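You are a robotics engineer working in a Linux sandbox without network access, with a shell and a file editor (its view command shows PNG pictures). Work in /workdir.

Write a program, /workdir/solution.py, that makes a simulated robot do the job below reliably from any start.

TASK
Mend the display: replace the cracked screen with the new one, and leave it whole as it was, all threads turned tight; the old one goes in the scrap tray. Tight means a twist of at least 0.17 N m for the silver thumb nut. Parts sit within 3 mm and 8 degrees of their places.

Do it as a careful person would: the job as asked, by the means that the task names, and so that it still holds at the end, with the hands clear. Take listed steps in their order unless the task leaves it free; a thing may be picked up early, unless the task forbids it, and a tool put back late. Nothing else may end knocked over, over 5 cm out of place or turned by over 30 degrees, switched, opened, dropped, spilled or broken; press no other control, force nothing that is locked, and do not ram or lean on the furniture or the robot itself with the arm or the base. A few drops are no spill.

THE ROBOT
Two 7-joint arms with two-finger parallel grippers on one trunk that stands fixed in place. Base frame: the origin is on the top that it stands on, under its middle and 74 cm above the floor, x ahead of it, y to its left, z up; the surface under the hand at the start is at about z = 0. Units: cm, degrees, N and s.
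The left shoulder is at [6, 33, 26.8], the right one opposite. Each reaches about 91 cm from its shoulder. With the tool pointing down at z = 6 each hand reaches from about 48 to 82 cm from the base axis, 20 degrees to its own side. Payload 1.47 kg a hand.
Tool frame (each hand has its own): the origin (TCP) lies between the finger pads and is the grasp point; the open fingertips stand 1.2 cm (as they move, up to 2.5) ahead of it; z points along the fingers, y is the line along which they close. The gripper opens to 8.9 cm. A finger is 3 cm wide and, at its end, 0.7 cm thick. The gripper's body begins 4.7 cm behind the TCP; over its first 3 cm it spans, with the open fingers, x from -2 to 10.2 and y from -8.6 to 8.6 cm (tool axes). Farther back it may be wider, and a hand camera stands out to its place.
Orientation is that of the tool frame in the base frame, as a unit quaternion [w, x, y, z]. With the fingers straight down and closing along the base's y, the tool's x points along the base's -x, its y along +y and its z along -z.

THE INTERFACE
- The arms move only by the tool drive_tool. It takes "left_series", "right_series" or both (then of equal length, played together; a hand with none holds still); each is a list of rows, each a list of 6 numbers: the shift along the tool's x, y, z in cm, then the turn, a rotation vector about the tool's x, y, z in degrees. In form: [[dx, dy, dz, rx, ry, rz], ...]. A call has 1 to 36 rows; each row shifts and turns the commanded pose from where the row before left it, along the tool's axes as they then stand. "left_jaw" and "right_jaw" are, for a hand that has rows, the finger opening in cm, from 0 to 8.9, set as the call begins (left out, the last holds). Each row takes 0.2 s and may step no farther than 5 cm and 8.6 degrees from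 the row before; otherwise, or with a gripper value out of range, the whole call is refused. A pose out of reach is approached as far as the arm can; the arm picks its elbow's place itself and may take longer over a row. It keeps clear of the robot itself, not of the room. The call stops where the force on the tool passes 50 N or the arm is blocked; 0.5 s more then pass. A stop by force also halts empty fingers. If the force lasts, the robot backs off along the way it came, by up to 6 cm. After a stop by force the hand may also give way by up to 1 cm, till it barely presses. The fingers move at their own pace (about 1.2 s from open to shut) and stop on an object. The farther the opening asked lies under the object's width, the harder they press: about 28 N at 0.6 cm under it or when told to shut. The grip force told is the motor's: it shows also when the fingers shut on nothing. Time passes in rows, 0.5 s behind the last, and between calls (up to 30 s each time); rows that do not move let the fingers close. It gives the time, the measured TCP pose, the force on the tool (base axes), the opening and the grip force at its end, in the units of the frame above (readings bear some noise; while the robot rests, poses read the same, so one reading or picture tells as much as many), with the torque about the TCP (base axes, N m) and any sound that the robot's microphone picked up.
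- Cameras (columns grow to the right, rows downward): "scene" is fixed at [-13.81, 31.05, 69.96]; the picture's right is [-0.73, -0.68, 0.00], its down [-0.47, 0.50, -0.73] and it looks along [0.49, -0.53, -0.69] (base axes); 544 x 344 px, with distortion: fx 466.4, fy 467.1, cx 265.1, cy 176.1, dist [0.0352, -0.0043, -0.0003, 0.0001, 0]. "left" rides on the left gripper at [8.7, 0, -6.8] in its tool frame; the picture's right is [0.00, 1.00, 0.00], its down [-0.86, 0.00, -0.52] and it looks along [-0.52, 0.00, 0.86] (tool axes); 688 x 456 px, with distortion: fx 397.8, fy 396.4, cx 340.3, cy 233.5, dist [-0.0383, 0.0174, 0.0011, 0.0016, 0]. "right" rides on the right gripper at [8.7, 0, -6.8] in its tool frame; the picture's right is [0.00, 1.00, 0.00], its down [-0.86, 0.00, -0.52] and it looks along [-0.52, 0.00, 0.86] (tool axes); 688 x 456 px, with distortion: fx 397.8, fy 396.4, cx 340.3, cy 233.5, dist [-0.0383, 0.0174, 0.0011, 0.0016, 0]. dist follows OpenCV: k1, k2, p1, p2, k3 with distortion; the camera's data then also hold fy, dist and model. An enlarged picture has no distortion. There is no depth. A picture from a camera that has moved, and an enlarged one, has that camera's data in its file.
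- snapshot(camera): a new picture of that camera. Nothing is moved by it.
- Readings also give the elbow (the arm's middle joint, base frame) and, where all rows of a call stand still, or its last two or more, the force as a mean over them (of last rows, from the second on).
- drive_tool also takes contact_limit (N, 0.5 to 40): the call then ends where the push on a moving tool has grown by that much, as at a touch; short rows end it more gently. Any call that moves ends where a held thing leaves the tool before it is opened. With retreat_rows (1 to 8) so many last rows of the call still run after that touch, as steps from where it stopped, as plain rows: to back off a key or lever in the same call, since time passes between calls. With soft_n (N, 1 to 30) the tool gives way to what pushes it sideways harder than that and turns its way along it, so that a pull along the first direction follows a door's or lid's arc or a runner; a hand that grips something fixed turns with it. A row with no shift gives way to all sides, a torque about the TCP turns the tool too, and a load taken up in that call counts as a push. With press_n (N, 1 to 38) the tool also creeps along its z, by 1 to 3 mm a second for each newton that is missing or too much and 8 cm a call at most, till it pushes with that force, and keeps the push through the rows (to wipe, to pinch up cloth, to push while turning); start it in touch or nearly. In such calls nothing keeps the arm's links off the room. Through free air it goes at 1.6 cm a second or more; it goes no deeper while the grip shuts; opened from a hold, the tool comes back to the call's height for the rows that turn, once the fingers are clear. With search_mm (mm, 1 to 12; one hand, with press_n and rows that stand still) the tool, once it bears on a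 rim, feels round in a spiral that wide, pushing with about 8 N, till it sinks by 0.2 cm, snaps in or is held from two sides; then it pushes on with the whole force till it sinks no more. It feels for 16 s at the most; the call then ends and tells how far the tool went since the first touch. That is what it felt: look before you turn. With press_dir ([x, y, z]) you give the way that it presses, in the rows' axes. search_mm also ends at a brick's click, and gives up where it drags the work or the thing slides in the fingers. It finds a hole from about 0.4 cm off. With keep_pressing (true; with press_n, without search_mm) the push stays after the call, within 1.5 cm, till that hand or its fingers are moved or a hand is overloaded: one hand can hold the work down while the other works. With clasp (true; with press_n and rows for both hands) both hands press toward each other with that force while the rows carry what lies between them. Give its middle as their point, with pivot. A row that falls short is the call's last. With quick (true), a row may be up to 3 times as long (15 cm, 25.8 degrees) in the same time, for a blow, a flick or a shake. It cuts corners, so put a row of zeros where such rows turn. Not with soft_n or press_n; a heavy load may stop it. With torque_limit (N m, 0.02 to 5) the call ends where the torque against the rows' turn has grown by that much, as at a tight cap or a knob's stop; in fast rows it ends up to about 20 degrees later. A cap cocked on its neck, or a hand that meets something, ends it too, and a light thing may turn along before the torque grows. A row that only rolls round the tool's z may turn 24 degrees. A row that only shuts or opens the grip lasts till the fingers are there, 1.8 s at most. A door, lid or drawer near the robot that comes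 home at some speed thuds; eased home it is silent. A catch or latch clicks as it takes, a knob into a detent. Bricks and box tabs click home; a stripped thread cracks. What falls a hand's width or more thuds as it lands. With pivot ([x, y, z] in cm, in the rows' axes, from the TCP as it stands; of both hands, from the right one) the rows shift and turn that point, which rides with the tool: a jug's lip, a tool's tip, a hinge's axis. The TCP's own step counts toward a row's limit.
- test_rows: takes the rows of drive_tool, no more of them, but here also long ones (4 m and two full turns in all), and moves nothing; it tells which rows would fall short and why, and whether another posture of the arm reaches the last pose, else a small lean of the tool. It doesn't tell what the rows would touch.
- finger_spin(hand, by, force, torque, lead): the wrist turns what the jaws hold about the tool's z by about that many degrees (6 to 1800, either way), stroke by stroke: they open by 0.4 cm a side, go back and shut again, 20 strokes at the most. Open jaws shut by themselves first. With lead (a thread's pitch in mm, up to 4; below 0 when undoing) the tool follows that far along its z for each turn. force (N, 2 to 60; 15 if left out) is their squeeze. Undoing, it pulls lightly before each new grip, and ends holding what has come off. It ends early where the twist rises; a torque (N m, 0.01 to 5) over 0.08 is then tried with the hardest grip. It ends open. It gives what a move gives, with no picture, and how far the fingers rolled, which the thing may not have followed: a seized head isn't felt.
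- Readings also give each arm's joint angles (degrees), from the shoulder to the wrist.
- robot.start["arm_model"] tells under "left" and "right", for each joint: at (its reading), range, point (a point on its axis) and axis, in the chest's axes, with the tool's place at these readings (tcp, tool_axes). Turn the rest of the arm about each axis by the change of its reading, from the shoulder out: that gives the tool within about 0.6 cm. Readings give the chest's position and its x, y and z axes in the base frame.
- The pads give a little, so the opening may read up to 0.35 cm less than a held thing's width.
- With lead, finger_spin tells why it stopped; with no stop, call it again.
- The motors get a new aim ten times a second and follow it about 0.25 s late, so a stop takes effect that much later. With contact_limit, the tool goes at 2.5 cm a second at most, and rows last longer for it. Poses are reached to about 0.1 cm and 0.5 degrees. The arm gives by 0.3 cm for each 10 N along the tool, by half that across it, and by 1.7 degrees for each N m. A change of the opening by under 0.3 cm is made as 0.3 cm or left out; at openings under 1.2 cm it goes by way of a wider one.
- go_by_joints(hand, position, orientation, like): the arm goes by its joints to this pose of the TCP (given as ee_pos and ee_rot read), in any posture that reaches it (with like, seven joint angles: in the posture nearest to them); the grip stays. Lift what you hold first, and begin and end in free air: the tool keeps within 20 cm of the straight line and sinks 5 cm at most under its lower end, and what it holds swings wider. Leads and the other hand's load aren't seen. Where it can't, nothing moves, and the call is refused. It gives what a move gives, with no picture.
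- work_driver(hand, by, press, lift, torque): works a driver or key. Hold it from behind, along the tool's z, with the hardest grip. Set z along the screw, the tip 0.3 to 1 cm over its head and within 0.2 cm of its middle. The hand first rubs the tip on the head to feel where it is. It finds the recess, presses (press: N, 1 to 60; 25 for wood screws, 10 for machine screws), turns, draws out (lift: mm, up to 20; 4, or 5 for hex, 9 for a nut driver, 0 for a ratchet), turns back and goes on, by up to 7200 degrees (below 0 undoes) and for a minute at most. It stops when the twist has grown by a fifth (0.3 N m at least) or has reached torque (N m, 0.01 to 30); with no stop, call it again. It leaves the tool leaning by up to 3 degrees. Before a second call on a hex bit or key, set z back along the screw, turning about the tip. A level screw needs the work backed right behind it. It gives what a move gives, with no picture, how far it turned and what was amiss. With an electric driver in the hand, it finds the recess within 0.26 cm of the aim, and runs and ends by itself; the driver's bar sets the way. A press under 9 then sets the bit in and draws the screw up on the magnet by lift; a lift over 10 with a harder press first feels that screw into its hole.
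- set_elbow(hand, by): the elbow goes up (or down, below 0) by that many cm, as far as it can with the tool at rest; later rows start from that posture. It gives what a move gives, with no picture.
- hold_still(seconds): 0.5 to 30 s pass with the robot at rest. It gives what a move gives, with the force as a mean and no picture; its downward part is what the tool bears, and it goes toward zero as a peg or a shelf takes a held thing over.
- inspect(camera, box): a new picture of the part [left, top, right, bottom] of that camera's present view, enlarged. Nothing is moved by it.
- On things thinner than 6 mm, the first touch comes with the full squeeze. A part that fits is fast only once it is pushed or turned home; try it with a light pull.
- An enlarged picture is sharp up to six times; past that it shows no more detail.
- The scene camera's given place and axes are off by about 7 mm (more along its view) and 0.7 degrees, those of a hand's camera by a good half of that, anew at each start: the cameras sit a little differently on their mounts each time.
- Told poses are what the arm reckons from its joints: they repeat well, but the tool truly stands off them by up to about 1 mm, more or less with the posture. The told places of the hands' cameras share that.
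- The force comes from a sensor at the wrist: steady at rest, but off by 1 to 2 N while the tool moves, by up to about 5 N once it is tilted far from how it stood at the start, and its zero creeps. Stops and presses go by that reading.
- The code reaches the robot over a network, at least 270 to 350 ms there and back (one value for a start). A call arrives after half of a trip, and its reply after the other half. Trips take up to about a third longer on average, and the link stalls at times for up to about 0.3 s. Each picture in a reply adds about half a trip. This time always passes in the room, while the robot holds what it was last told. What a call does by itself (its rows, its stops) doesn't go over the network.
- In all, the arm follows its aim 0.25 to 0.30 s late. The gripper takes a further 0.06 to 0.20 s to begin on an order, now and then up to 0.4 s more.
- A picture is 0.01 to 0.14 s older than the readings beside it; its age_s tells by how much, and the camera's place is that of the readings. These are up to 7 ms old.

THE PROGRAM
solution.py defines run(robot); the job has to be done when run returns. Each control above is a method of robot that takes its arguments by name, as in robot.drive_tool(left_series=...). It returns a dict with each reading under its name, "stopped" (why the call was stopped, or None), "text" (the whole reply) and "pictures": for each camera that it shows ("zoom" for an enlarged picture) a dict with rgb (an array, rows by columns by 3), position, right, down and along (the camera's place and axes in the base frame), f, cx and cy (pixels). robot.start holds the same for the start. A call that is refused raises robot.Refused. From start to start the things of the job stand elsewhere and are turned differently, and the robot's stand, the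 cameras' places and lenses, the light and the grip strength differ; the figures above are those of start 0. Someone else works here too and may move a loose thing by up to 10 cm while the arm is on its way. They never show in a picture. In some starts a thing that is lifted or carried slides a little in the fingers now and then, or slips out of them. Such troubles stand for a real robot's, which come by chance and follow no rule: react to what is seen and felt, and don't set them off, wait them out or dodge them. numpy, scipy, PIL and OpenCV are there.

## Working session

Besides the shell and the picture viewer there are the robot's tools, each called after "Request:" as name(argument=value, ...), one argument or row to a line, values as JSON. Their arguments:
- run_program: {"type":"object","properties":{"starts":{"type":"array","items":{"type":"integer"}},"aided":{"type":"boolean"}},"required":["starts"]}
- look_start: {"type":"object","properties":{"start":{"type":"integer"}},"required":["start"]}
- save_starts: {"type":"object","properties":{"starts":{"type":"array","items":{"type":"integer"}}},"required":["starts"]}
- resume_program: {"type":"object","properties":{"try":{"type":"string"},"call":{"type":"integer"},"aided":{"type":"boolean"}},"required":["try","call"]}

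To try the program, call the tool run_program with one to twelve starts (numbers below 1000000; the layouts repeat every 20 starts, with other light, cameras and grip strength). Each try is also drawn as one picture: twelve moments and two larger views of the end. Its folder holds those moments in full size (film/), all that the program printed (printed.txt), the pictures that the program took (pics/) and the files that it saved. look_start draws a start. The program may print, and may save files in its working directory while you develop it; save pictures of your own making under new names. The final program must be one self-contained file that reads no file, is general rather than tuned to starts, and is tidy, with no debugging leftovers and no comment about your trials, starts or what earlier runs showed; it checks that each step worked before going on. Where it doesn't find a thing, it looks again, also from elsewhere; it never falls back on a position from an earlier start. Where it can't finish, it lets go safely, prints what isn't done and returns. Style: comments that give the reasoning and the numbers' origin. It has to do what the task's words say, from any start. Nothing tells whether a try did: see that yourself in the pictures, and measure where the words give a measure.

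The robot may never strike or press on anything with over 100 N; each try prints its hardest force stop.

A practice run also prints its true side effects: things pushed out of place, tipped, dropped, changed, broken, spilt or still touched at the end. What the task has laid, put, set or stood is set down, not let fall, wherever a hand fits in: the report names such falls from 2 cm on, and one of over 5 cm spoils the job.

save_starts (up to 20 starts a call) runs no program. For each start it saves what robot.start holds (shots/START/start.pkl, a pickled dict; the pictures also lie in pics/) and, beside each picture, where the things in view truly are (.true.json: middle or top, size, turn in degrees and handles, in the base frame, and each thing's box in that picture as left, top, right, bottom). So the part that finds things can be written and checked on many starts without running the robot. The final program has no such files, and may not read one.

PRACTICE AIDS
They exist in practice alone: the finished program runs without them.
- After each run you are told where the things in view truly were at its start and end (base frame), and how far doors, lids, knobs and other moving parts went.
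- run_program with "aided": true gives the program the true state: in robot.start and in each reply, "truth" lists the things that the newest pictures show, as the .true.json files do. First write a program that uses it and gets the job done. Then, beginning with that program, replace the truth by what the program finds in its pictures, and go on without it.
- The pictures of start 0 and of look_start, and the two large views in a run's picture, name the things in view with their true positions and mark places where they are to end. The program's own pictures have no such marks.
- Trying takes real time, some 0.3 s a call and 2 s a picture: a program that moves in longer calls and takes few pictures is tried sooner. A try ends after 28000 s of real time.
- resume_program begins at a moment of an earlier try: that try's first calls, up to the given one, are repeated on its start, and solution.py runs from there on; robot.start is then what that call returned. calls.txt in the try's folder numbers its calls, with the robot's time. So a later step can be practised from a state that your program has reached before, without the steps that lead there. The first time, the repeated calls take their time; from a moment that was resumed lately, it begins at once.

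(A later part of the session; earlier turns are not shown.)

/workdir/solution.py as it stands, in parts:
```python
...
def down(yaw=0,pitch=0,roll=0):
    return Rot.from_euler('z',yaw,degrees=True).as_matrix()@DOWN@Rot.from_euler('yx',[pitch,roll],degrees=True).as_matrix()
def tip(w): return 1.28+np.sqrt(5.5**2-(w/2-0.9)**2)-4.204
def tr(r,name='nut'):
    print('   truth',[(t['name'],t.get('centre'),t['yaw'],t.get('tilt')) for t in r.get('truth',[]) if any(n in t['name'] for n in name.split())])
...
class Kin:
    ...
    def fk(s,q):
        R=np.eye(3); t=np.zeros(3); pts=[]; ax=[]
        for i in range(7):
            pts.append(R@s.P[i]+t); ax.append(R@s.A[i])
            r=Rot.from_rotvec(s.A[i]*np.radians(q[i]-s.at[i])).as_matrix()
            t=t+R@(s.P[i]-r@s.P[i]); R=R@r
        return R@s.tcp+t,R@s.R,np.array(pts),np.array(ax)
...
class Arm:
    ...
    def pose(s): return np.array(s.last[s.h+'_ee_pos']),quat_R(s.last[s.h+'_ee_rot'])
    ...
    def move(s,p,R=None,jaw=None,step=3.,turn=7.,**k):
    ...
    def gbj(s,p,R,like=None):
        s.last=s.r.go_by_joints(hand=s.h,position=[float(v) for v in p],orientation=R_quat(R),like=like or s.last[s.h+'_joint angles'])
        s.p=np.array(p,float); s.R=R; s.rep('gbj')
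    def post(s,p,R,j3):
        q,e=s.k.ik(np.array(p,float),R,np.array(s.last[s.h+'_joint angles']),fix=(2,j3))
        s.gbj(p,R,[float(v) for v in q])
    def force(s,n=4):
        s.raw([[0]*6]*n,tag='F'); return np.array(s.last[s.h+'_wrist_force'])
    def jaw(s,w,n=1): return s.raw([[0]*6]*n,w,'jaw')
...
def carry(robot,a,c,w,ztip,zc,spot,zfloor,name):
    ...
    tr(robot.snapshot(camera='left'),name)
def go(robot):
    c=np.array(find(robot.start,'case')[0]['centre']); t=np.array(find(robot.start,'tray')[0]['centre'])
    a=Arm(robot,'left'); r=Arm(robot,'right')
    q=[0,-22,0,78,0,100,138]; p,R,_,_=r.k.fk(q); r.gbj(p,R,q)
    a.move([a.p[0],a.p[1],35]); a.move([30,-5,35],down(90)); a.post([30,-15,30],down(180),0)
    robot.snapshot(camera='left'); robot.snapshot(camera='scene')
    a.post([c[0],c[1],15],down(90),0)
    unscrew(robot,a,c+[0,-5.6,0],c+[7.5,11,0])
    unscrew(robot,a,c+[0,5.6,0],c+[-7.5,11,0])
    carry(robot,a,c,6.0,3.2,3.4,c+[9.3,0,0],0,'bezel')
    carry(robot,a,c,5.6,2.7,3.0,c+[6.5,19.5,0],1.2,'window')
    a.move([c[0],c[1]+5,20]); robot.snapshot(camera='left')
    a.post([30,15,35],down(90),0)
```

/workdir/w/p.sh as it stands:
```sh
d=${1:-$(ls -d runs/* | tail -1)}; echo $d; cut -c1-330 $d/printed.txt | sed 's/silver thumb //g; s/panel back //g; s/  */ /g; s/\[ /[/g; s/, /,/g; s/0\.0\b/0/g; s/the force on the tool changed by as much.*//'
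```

View /workdir/w/a.png

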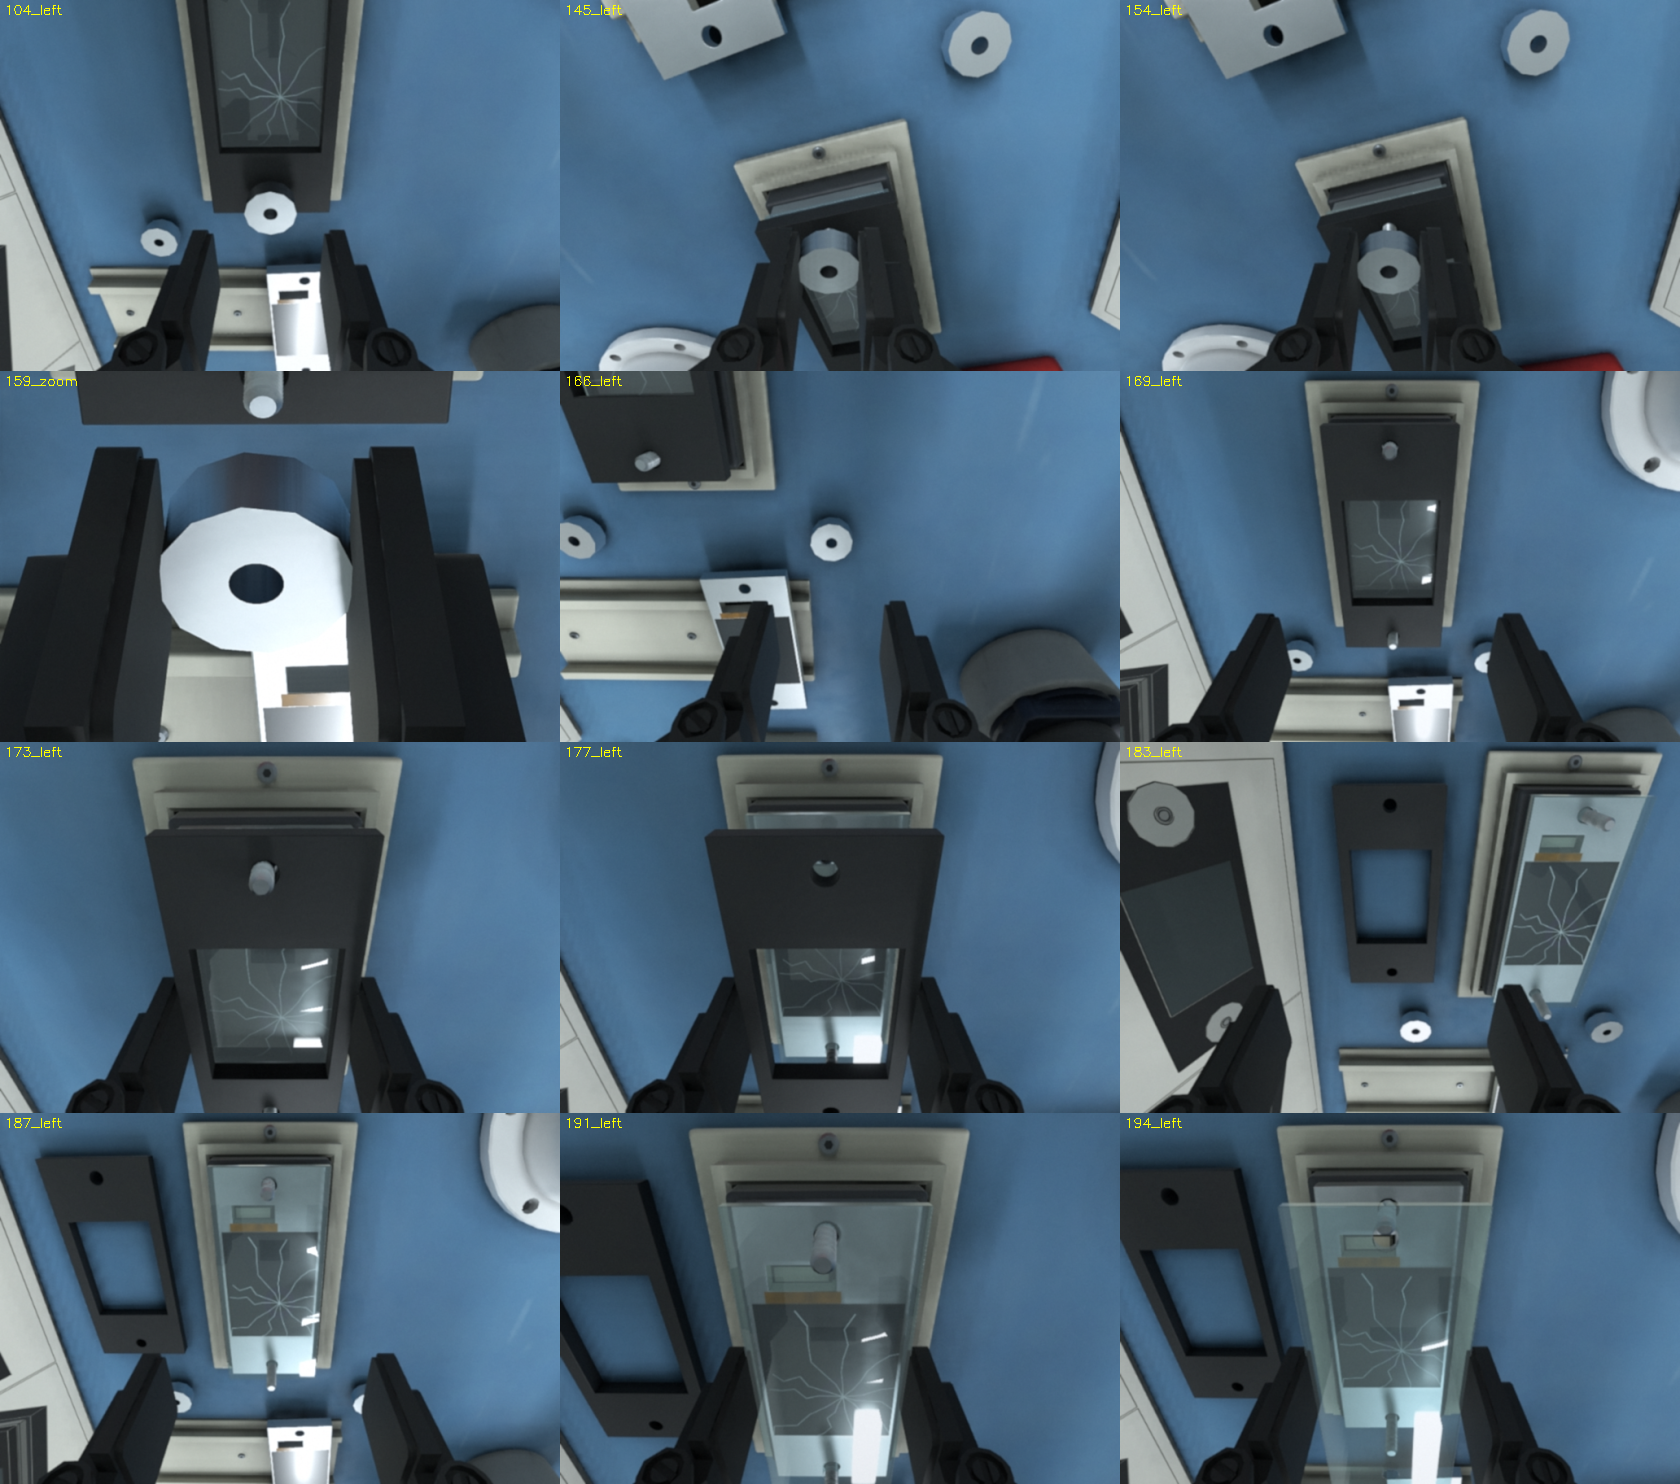

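```bash
cd /workdir; cp solution.py w/aided1.py; python3 - <<'E'
s=open('solution.py').read()
s=s[:s.index("def go(robot):")]+'''
def fit(robot,a,spot,zfloor,w,c,zc,name,yaw=90):
    a.quiet=True
    a.post([spot[0],spot[1],12],down(yaw),0)
    a.jaw(w+1.5); robot.snapshot(camera='left')
    zt=zfloor+(.15 if zfloor==0 else -.3)
    a.move([spot[0],spot[1],zt+tip(w)])
    a.jaw(w-.8)
    dz=a.p[2]-zfloor
    a.move([spot[0],spot[1],dz+5.8],step=1); robot.snapshot(camera='left')
    a.move([c[0],c[1],dz+5.8],down(90))
    a.quiet=False
    a.force()
    tr(robot.snapshot(camera='left'),name+' case')
    a.move([c[0],c[1],dz+zc-.3],step=.15,contact_limit=3); print('  height over seat',a.pose()[0][2]-dz-zc)
    tr(robot.snapshot(camera='left'),name+' case')
    a.quiet=True
    a.jaw(w+1.5)
    a.move([c[0],c[1],12])
    tr(robot.snapshot(camera='left'),name)
def go(robot):
    c=np.array([23,-24,0.]); t=np.array([26.5,-44,0])
    a=Arm(robot,'left'); r=Arm(robot,'right')
    a.p=np.array([30,15,35.]); a.R=down(90)
    g=c+[0,1.5,0]
    r.post(g+[4,0,30],down(90),30)
    r.post(g+[0,0,14],down(90),55); r.jaw(6.7); robot.snapshot(camera='right'); robot.snapshot(camera='scene')
    r.post(g+[0,0,8],down(90),62)
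    r.move(g+[0,0,2.45+tip(5.2)],step=1,contact_limit=5)
    r.jaw(4.4); robot.snapshot(camera='right'); robot.snapshot(camera='scene')
    r.move(g+[0,0,8.4],step=.5,contact_limit=4); r.force()
    tr(robot.snapshot(camera='right'),'cracked case')
    r.post(g+[1,0,10],down(90),55)
    r.move(c+[7,-5,10],down(130))
    r.move(t+[1,0,10],down(180))
    r.move(t+[1,0,3.5])
    r.move(t+[1,0,2.2],step=.1,contact_limit=2)
    r.jaw(6.7); robot.snapshot(camera='scene')
    r.move(t+[1,0,14])
    tr(robot.snapshot(camera='right'),'cracked')
    q=[0,-22,0,78,0,100,0]; p,R,_,_=r.k.fk(q); r.gbj(p,R,q)
    a.move([c[0],c[1],13]); robot.snapshot(camera='left')
    fit(robot,a,c+[-2.5,19.5,0],1.2,5.2,c,2.2,'new',93)
    fit(robot,a,c+[6.5,19.5,0],1.2,5.6,c,3.0,'clear')
    fit(robot,a,c+[9.3,0,0],0,6.0,c,3.4,'bezel')
    spot=c+[7.5,11,0]; p=c+[0,-5.6,0]
    a.post(spot+[0,0,11],down(90),0); a.jaw(4); robot.snapshot(camera='left')
    a.move(spot+[0,0,.45+tip(2.3)]); a.jaw(1.6); dz=a.p[2]
    a.move(spot+[0,0,dz+6.2]); a.move(p+[0,0,dz+6.2])
    a.quiet=False
    a.move(p+[0,0,dz+5.5]); robot.snapshot(camera='left')
'''
open('solution.py','w').write(s)
E
```

```text
(no output)
```

Request:
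resume_program(
  try="009_start8",
  call=170,
  aided=true,
)

```text
start 8: the program crashed; ended at 328 s after 6 calls; force stops 0; side effects: none; picture: runs/010_start8/film.png
truly, at the start (base frame, cm): new screen middle [20.5, -4.5, 1.6], turned -87.0 degrees; clear cover window middle [23.0, -24.0, 3.2], turned -90.0 degrees; black front bezel middle [23.0, -24.0, 3.8], turned -90.0 degrees; silver thumb nut middle [23.0, -18.4, 4.9], turned -90.0 degrees; silver thumb nut middle [23.0, -29.6, 4.9], turned -90.0 degrees; cracked screen middle [23.0, -24.0, 2.6], turned -90.0 degrees; scrap tray top [26.5, -44.0, 0.4], turned -90.0 degrees; display leaflet middle [48.5, -12.4, 13.3], turned -93.0 degrees; black stop cap middle [36.5, 12.5, 0.9], turned -90.0 degrees; yellow die spring middle [30.5, 12.5, 1.9], turned -90.0 degrees; pilot punch middle [23.9, 10.6, 1.8], turned -90.0 degrees; scrap tray middle [26.5, -44.0, 1.1], turned -90.0 degrees; panel back case middle [23.0, -24.0, 2.9], turned -90.0 degrees; square punch middle [23.9, 14.6, 1.8], turned -90.0 degrees; black stop cap middle [36.5, 19.0, 0.9], turned -90.0 degrees; yellow die spring middle [30.5, 19.0, 1.9], turned -90.0 degrees
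truly, at the end (base frame, cm): new screen middle [20.5, -4.5, 1.6], turned -87.0 degrees; clear cover window middle [29.5, -4.5, 1.4], turned -90.0 degrees; black front bezel middle [32.3, -24.0, 0.4], turned -90.0 degrees; silver thumb nut middle [15.5, -13.0, 0.8], turned -142.0 degrees; silver thumb nut middle [30.5, -13.1, 0.8], turned -67.0 degrees; cracked screen middle [23.0, -24.0, 2.6], turned -90.0 degrees; scrap tray top [26.5, -44.0, 0.4], turned -90.0 degrees; panel back case middle [23.0, -24.0, 2.9], turned -90.0 degrees; scrap tray middle [26.5, -44.0, 1.1], turned -90.0 degrees; display leaflet middle [48.5, -12.4, 13.3], turned -93.0 degrees; yellow die spring middle [30.5, 12.5, 1.9], turned -90.0 degrees; yellow die spring middle [30.5, 19.0, 1.9], turned -90.0 degrees; square punch middle [23.9, 14.6, 1.8], turned -90.0 degrees; pilot punch middle [23.9, 10.6, 1.8], turned -90.0 degrees; window punch middle [23.9, 19.2, 1.8], turned -90.0 degrees; black stop cap middle [36.5, 12.5, 0.9], turned -90.0 degrees
gbj t323/1 [ 26.98 -22.49  30.02] err [-0.02  0.01  0.02] [-0.08 -0.08 -0.16] F [-0.1, -0.3, 0.3] T [0.05, -0.03, 0.0] w 8.88 0.1 J [-24, -61, 30, 142, 26, 95, 83] 
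gbj t324/2 [ 22.99 -22.52  14.01] err [-0.01 -0.02  0.01] [0.   0.16 0.16] F [0.3, -0.2, 0.2] T [0.03, 0.02, 0.0] w 8.88 0.0 J [-31, -93, 54, 168, 55, 100, 69] 
jaw t326/2 [ 22.99 -22.52  14.01] err [-0.01 -0.02  0.01] [0.08 0.08 0.16] F [-0.2, -0.2, 0.2] T [0.03, -0.04, 0.0] w 6.67 0.1 J [-31, -93, 54, 168, 55, 100, 69] 
Traceback (most recent call last):
  File "solution.py", line 79, in run
    try: go(robot)
         ~~^^^^^^^
  File "solution.py", line 166, in go
    r.post(g+[0,0,8],down(90),62)
    ~~~~~~^^^^^^^^^^^^^^^^^^^^^^^
  File "solution.py", line 68, in post
    s.gbj(p,R,[float(v) for v in q])
    ~~~~~^^^^^^^^^^^^^^^^^^^^^^^^^^^
  File "solution.py", line 64, in gbj
    s.last=s.r.go_by_joints(hand=s.h,position=[float(v) for v in p],orientation=R_quat(R),like=like or s.last[s.h+'_joint angles'])
           ~~~~~~~~~~~~~~~~^^^^^^^^^^^^^^^^^^^^^^^^^^^^^^^^^^^^^^^^^^^^^^^^^^^^^^^^^^^^^^^^^^^^^^^^^^^^^^^^^^^^^^^^^^^^^^^^^^^^^^^^
Refused: it found no way there; nothing moved
```

```bash
cd /workdir; sh w/p.sh | head -24 | cut -c1-200
```

```text
runs/010_start8
gbj t323/1 [26.98 -22.49 30.02] err [-0.02 0.01 0.02] [-0.08 -0.08 -0.16] F [-0.1,-0.3,0.3] T [0.05,-0.03,0] w 8.88 0.1 J [-24,-61,30,142,26,95,83] 
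gbj t324/2 [22.99 -22.52 14.01] err [-0.01 -0.02 0.01] [0. 0.16 0.16] F [0.3,-0.2,0.2] T [0.03,0.02,0] w 8.88 0 J [-31,-93,54,168,55,100,69] 
jaw t326/2 [22.99 -22.52 14.01] err [-0.01 -0.02 0.01] [0.08 0.08 0.16] F [-0.2,-0.2,0.2] T [0.03,-0.04,0] w 6.67 0.1 J [-31,-93,54,168,55,100,69] 
Traceback (most recent call last):
 File "solution.py",line 79,in run
 try: go(robot)
 ~~^^^^^^^
 File "solution.py",line 166,in go
 r.post(g+[0,0,8],down(90),62)
 ~~~~~~^^^^^^^^^^^^^^^^^^^^^^^
 File "solution.py",line 68,in post
 s.gbj(p,R,[float(v) for v in q])
 ~~~~~^^^^^^^^^^^^^^^^^^^^^^^^^^^
 File "solution.py",line 64,in gbj
 s.last=s.r.go_by_joints(hand=s.h,position=[float(v) for v in p],orientation=R_quat(R),like=like or s.last[s.h+'_joint angles'])
 ~~~~~~~~~~~~~~~~^^^^^^^^^^^^^^^^^^^^^^^^^^^^^^^^^^^^^^^^^^^^^^^^^^^^^^^^^^^^^^^^^^^^^^^^^^^^^^^^^^^^^^^^^^^^^^^^^^^^^^^^
```

```bash
cd /workdir; python3 - <<'E'
s=open('solution.py').read()
a=s.index("    g=c+[0,1.5,0]"); b=s.index("    r.move(t+[1,0,3.5])")
s=s[:a]+'''    a.quiet=True
    carry(robot,a,c,5.2,2.45,2.2,c+[9.3,0,0],0.8,'cracked')
    a.post([30,15,35],down(90),0)
    g=c+[9.3,0,0]
    r.post(g+[-2,0,30],down(90),20)
    r.post(g+[0,0,14],down(90),20); r.jaw(6.7); robot.snapshot(camera='right')
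    r.move(g+[0,0,1.0+tip(5.2)],step=1,contact_limit=5)
    r.jaw(4.4); robot.snapshot(camera='scene')
    r.move(g+[0,0,7],step=.5,contact_limit=4); r.force()
    r.move(t+[2,0,7],down(180))
'''+s[b:].replace('t+[1,0','t+[2,0')
open('solution.py','w').write(s)
E
```

```text
(no output)
```

Request:
resume_program(
  try="009_start8",
  call=170,
  aided=true,
)

```text
start 8: the program ran to its end; ended at 471 s after 90 calls; force stops 0; side effects: rp nut1 is still touched; picture: runs/011_start8/film.png
truly, at the start (base frame, cm): new screen middle [20.5, -4.5, 1.6], turned -87.0 degrees; clear cover window middle [23.0, -24.0, 3.2], turned -90.0 degrees; black front bezel middle [23.0, -24.0, 3.8], turned -90.0 degrees; silver thumb nut middle [23.0, -18.4, 4.9], turned -90.0 degrees; silver thumb nut middle [23.0, -29.6, 4.9], turned -90.0 degrees; cracked screen middle [23.0, -24.0, 2.6], turned -90.0 degrees; scrap tray top [26.5, -44.0, 0.4], turned -90.0 degrees; display leaflet middle [48.5, -12.4, 13.3], turned -93.0 degrees; black stop cap middle [36.5, 12.5, 0.9], turned -90.0 degrees; yellow die spring middle [30.5, 12.5, 1.9], turned -90.0 degrees; pilot punch middle [23.9, 10.6, 1.8], turned -90.0 degrees; scrap tray middle [26.5, -44.0, 1.1], turned -90.0 degrees; panel back case middle [23.0, -24.0, 2.9], turned -90.0 degrees; square punch middle [23.9, 14.6, 1.8], turned -90.0 degrees; black stop cap middle [36.5, 19.0, 0.9], turned -90.0 degrees; yellow die spring middle [30.5, 19.0, 1.9], turned -90.0 degrees
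truly, at the end (base frame, cm): new screen middle [23.0, -24.0, 2.6], turned -90.0 degrees; clear cover window middle [23.0, -24.1, 3.2], turned -90.0 degrees; black front bezel middle [23.1, -24.0, 3.8], turned -90.0 degrees; silver thumb nut middle [15.5, -13.0, 0.8], turned -142.0 degrees; silver thumb nut middle [23.0, -29.7, 6.2], turned -67.0 degrees; cracked screen middle [28.6, -44.0, 0.8], turned 0.0 degrees; scrap tray top [26.5, -44.0, 0.4], turned -90.0 degrees; panel back case middle [23.0, -24.0, 2.9], turned -90.0 degrees; scrap tray middle [26.5, -44.0, 1.1], turned -90.0 degrees; display leaflet middle [48.5, -12.4, 13.3], turned -93.0 degrees; pilot punch middle [23.9, 10.6, 1.8], turned -90.0 degrees; steel dowel middle [18.9, 12.6, 2.0], turned -90.0 degrees; yellow die spring middle [30.5, 12.5, 1.9], turned -90.0 degrees; square punch middle [23.9, 14.6, 1.8], turned -90.0 degrees; black stop cap middle [36.5, 12.5, 0.9], turned -90.0 degrees
.1 J [1, -22, 0, 78, 0, 100, 0] 
F t398/36 [ 22.99 -23.99   7.81] err [-0.01   0.01   0.003] [-0.32  0.    0.08] F [-0.3, -0.2, -1.1] T [0.04, -0.04, 0.02] w 5.2 27.6 J [70, 33, 4, 96, -2, 50, -15] 
   truth [('new screen', [23.0, -24.0, 6.2], -90.0, 0), ('panel back case', [23.0, -24.0, 2.9], -90.0, 0)]
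move t405/39 [ 22.97 -24.04   4.48] err [-0.03 -0.04  0.  ] [-0.32  0.    0.08] F [-0.2, -0.1, -0.1] T [0.0, -0.04, 0.01] w 5.2 27.4 J [70, 37, 4, 97, -3, 46, -15] ['stopped in row 25 (left hand): the force on the tool changed by as much as was asked; the commanded pose now l']
  height over seat 0.27332126775118937
   truth [('new screen', [23.0, -24.0, 2.9], -90.0, 0), ('panel back case', [23.0, -24.0, 2.8], -90.0, 0)]
   truth [('new screen', [23.0, -24.0, 2.6], -90.0, 0)]
F t425/50 [ 23.   -24.03   7.75] err [-0.    -0.03   0.013] [-0.08  0.08  0.16] F [-0.1, 0.1, -1.1] T [-0.01, -0.02, 0.02] w 5.6 27.3 J [69, 34, 6, 96, -4, 50, -14] 
   truth [('clear cover window', [23.0, -24.1, 6.0], -90.0, 0), ('panel back case', [23.0, -24.0, 2.9], -90.0, 0)]
move t431/54 [ 22.96 -24.09   4.95] err [-0.04 -0.09  0.  ] [-0.08  0.08  0.16] F [-0.5, 0.7, 0.5] T [0.07, -0.02, 0.02] w 5.6 27.3 J [69, 36, 6, 97, -4, 47, -14] ['stopped in row 21 (left hand): the force on the tool changed by as much as was asked; the commanded pose now l']
  height over seat 0.01260483977442206
   truth [('clear cover window', [23.0, -24.1, 3.2], -90.0, 0), ('panel back case', [23.0, -24.0, 2.9], -90.0, 0)]
   truth [('clear cover window', [23.0, -24.1, 3.2], -90.0, 0)]
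F t448/64 [ 23.   -23.99   8.17] err [0.    0.01  0.061] [-0.08  0.08  0.16] F [-0.3, -0.3, -1.1] T [0.04, -0.04, 0.02] w 6.0 27.3 J [72, 33, 2, 96, -1, 51, -16] 
   truth [('black front bezel', [23.0, -24.0, 6.2], -90.0, 0), ('panel back case', [23.0, -24.0, 2.9], -90.0, 0)]
move t454/66 [ 23.05 -24.01   5.78] err [ 0.05 -0.01  0.  ] [-0.08  0.08  0.16] F [-0.2, -0.1, 0.0] T [0.05, -0.02, 0.01] w 6.0 26.9 J [71, 35, 2, 97, -2, 48, -16] ['stopped in row 18 (left hand): the force on the tool changed by as much as was asked; the commanded pose now l']
  height over seat 0.07069398914446445
   truth [('black front bezel', [23.1, -24.0, 3.8], -90.0, 0), ('panel back case', [23.0, -24.0, 2.9], -90.0, 0)]
   truth [('black front bezel', [23.1, -24.0, 3.8], -90.0, 0)]
move t470/75 [ 23.04 -29.61   8.54] err [ 0.04 -0.01  0.02] [0.   0.16 0.  ] F [-0.1, -0.7, -0.2] T [0.08, -0.02, 0.01] w 2.25 27.1 J [71, 44, 6, 78, -4, 59, -13]
```

```bash
cd /workdir; sh w/p.sh | head -14 | cut -c1-200; ls $(ls -d runs/* | tail -1)/pics/*.png | xargs -n1 basename | tr '\n' ' '; tail -1 $(ls -d runs/* | tail -1)/calls.txt
```

```text
runs/011_start8
 truth [('cracked screen',[23.0,-24.0,6.2],-90,0),('case',[23.0,-24.0,2.9],-90,0)]
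 truth [('cracked screen',[32.3,-24.0,1.2],-90,0)]
gbj t349/14 [30.27 -24.04 29.96] err [-0.03 -0.04 -0.04] [0.08 -0.08 -0.16] F [-0.1,-0.4,0.5] T [0.07,-0.02,0] w 8.88 0 J [-10,-48,20,141,15,85,93] 
gbj t351/14 [32.29 -23.95 13.98] err [-0.01 0.05 -0.02] [-0.08 0.08 -0.16] F [0.2,-0.3,0] T [0.06,0.03,-0.01] w 8.88 0.1 J [-1,-34,20,161,14,52,98] 
jaw t353/15 [32.3 -23.94 14. ] err [0. 0.06 0. ] [-0. -0.16 -0.16] F [0,-0.4,0.1] T [0.07,0,0] w 6.67 0 J [-1,-34,20,161,14,52,98] 
move t358/17 [32.31 -23.97 3.34] err [0.01 0.03 0.033] [-0.08 -0.08 -0.16] F [0.3,-0.2,0.1] T [0.04,0.03,0.01] w 6.67 0.2 J [-4,-12,26,168,13,23,100] 
jaw t361/18 [32.3 -23.98 3.36] err [0. 0.02 0.053] [-0.08 -0.08 -0.16] F [0.1,-0.5,0.4] T [0.15,0.01,0.01] w 5.2 27.8 J [-4,-12,26,168,13,23,100] 
move t364/20 [32.31 -23.93 6.99] err [0.01 0.07 -0.01] [-0. -0.16 -0.16] F [0.2,0,-0.7] T [0.01,0.03,0] w 5.2 27.1 J [-2,-21,24,166,15,34,98] 
F t366/20 [32.26 -23.98 6.99] err [-0.04 0.02 -0.01] [-0. -0.16 -0.16] F [0.2,-0.4,-0.7] T [0.07,0.01,0] w 5.2 27.5 J [-2,-21,24,166,15,34,98] 
move t369/22 [28.47 -44.03 7.06] err [-0.03 -0.03 0.06] [-0.11 0.23 0. ] F [0,-0.2,-0.8] T [0.04,-0.01,0] w 5.2 27.2 J [-11,-28,-19,171,-16,36,-15] 
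move t370/23 [28.52 -44.02 3.56] err [0.02 -0.02 0.06] [-0.11 0.23 -0.11] F [0.2,0,-0.1] T [0.02,0.04,0] w 5.2 27.0 J [-10,-18,-21,172,-15,25,-16] 
move t373/24 [28.51 -44. 2.98] err [0.01 -0. 0. ] [-0.11 0.23 -0.11] F [0,-0.2,-0.2] T [0.04,0,0] w 5.2 27.5 J [-10,-16,-21,173,-15,23,-16] ['stopped in row 7 (right hand): 
jaw t374/24 [28.52 -44. 2.98] err [0.02 -0. 0. ] [-0.11 0.23 -0.11] F [0.2,-0.2,0.2] T [0.04,0.02,-0.01] w 6.72 0.1 J [-10,-16,-21,173,-15,23,-16] 
210_left.png 214_left.png 218_left.png 224_left.png 230_right.png 233_scene.png 240_scene.png 242_right.png 245_left.png 248_left.png 252_left.png 256_left.png 258_left.png 261_left.png 264_left.png 269_left.png 272_left.png 274_left.png 277_left.png 280_left.png 285_left.png 288_left.png 290_left.png 293_left.png 296_left.png 303_left.png 260 470.6 s snapshot
```

```bash
cd /workdir && ls && ls w runs && cat w/lib2.py
```

```text
pics
runs
shots
solution.py
start0
w
runs:
002_start0
003_start0
004_start0
005_start0
006_start1
006_start8
007_start8
008_start8
009_start8
010_start8
011_start8

w:
a.png
aided1.py
b.png
kin.py
lib0.py
lib1.py
lib2.py
m0.png
m1.png
mont.py
p.sh
import numpy as np, cv2, pickle, time
from scipy.spatial.transform import Rotation as Rot
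np.set_printoptions(precision=3,suppress=True,linewidth=200)
def quat_R(q): return Rot.from_quat([q[1],q[2],q[3],q[0]]).as_matrix()
def R_quat(R):
    q=Rot.from_matrix(R).as_quat(); return [float(q[3]),float(q[0]),float(q[1]),float(q[2])]
DOWN=np.diag([-1.,1,-1])
def down(yaw=0,pitch=0,roll=0):
    return Rot.from_euler('z',yaw,degrees=True).as_matrix()@DOWN@Rot.from_euler('yx',[pitch,roll],degrees=True).as_matrix()
def tip(w): return 1.28+np.sqrt(5.5**2-(w/2-0.9)**2)-4.204
def tr(r,name='nut'):
    print('   truth',[(t['name'],t.get('centre'),t['yaw'],t.get('tilt')) for t in r.get('truth',[]) if any(n in t['name'] for n in name.split())])
from scipy.optimize import least_squares
class Kin:
    def __init__(s,m,chest=(0,0,26.8)):
        s.at=np.array(m['at']); s.P=np.array(m['point'])+chest; s.A=np.array(m['axis']); s.A/=np.linalg.norm(s.A,axis=1)[:,None]
        s.tcp=np.array(m['tcp'])+chest; s.R=np.array(m['tool_axes']).T; s.range=np.array(m['range'])
    def fk(s,q):
        R=np.eye(3); t=np.zeros(3); pts=[]; ax=[]
        for i in range(7):
            pts.append(R@s.P[i]+t); ax.append(R@s.A[i])
            r=Rot.from_rotvec(s.A[i]*np.radians(q[i]-s.at[i])).as_matrix()
            t=t+R@(s.P[i]-r@s.P[i]); R=R@r
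        return R@s.tcp+t,R@s.R,np.array(pts),np.array(ax)
    def ik(s,p,R,q0,w=None,fix=None):
        def f(q):
            a,b,_,_=s.fk(q)
            r=[a-p,np.degrees(Rot.from_matrix(b@R.T).as_rotvec())]
            if fix is not None: r.append([q[fix[0]]-fix[1]])
            return np.concatenate(r)
        o=least_squares(f,np.clip(q0,s.range[:,0]+.1,s.range[:,1]-.1),bounds=(s.range[:,0],s.range[:,1]))
        return o.x,np.abs(o.fun).max()
class Fail(Exception): pass
class Arm:
    def __init__(s,robot,h):
        s.r=robot; s.h=h; s.last=robot.start; s.p,s.R=s.pose(); s.t0=time.time(); s.k=Kin(robot.start['arm_model'][h]) if 'arm_model' in robot.start else Kin(pickle.load(open('/workdir/shots/0/start.pkl','rb'))['arm_model'][h]); s.quiet=False
    def pose(s): return np.array(s.last[s.h+'_ee_pos']),quat_R(s.last[s.h+'_ee_rot'])
    def raw(s,rows,jaw=None,tag='raw',**k):
        a={s.h+'_series':[[float(v) for v in r] for r in rows]}
        if jaw is not None: a[s.h+'_jaw']=jaw
        s.last=s.r.drive_tool(**a,**k)
        p0=s.p.copy()
        for r in rows:
            s.p=s.p+s.R@np.array(r[:3],float); s.R=s.R@Rot.from_rotvec(np.radians(r[3:])).as_matrix()
        if s.last['stopped'] or 'press_n' in k:
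            d=s.R[:,2]; s.p=s.p+d*((s.pose()[0]-s.p)@d)
        s.rep(tag)
        if 'out of reach' in s.last['text'] or 'measured one' in s.last['text']: raise Fail()
        return s.last
    def move(s,p,R=None,jaw=None,step=3.,turn=7.,**k):
        if R is None: R=s.R
        p=np.array(p,float)
        rv=Rot.from_matrix(s.R.T@R).as_rotvec()
        n=int(max(1,np.ceil(np.linalg.norm(p-s.p)/step),np.ceil(np.degrees(np.linalg.norm(rv))/turn)))
        out=[];Rc=s.R
        for i in range(n):
            out.append(list(Rc.T@(p-s.p)/n)+list(np.degrees(rv)/n))
            Rc=Rc@Rot.from_rotvec(rv/n).as_matrix()
        for i in range(0,n,36):
            s.raw(out[i:i+36],jaw,'move',**k)
            if s.last['stopped']: break
        return s.last
    def gbj(s,p,R,like=None):
        s.last=s.r.go_by_joints(hand=s.h,position=[float(v) for v in p],orientation=R_quat(R),like=like or s.last[s.h+'_joint angles'])
        s.p=np.array(p,float); s.R=R; s.rep('gbj')
    def post(s,p,R,j3):
        q,e=s.k.ik(np.array(p,float),R,np.array(s.last[s.h+'_joint angles']),fix=(2,j3))
        s.gbj(p,R,[float(v) for v in q])
    def force(s,n=4):
        s.raw([[0]*6]*n,tag='F'); return np.array(s.last[s.h+'_wrist_force'])
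    def jaw(s,w,n=1): return s.raw([[0]*6]*n,w,'jaw')
    def rep(s,t):
        if s.quiet: return
        L=s.last;h=s.h;p,R=s.pose()
        ex=[l for l in L['text'].split('\n') if not l.startswith(('left_','right_','chest','t:','right joints allow','left joints allow'))]
        print('%s t%.0f/%.0f'%(t,L['t'],time.time()-s.t0),p,'err',p-s.p,np.degrees(Rot.from_matrix(R@s.R.T).as_rotvec()).round(2),'F',L[h+'_wrist_force'],'T',L[h+'_wrist_torque'],'w',L[h+'_grip_width'],L[h+'_gripper_force'],'J',np.round(L[h+'_joint angles']).astype(int).tolist(),[e[:110] for e in ex] or '')
```

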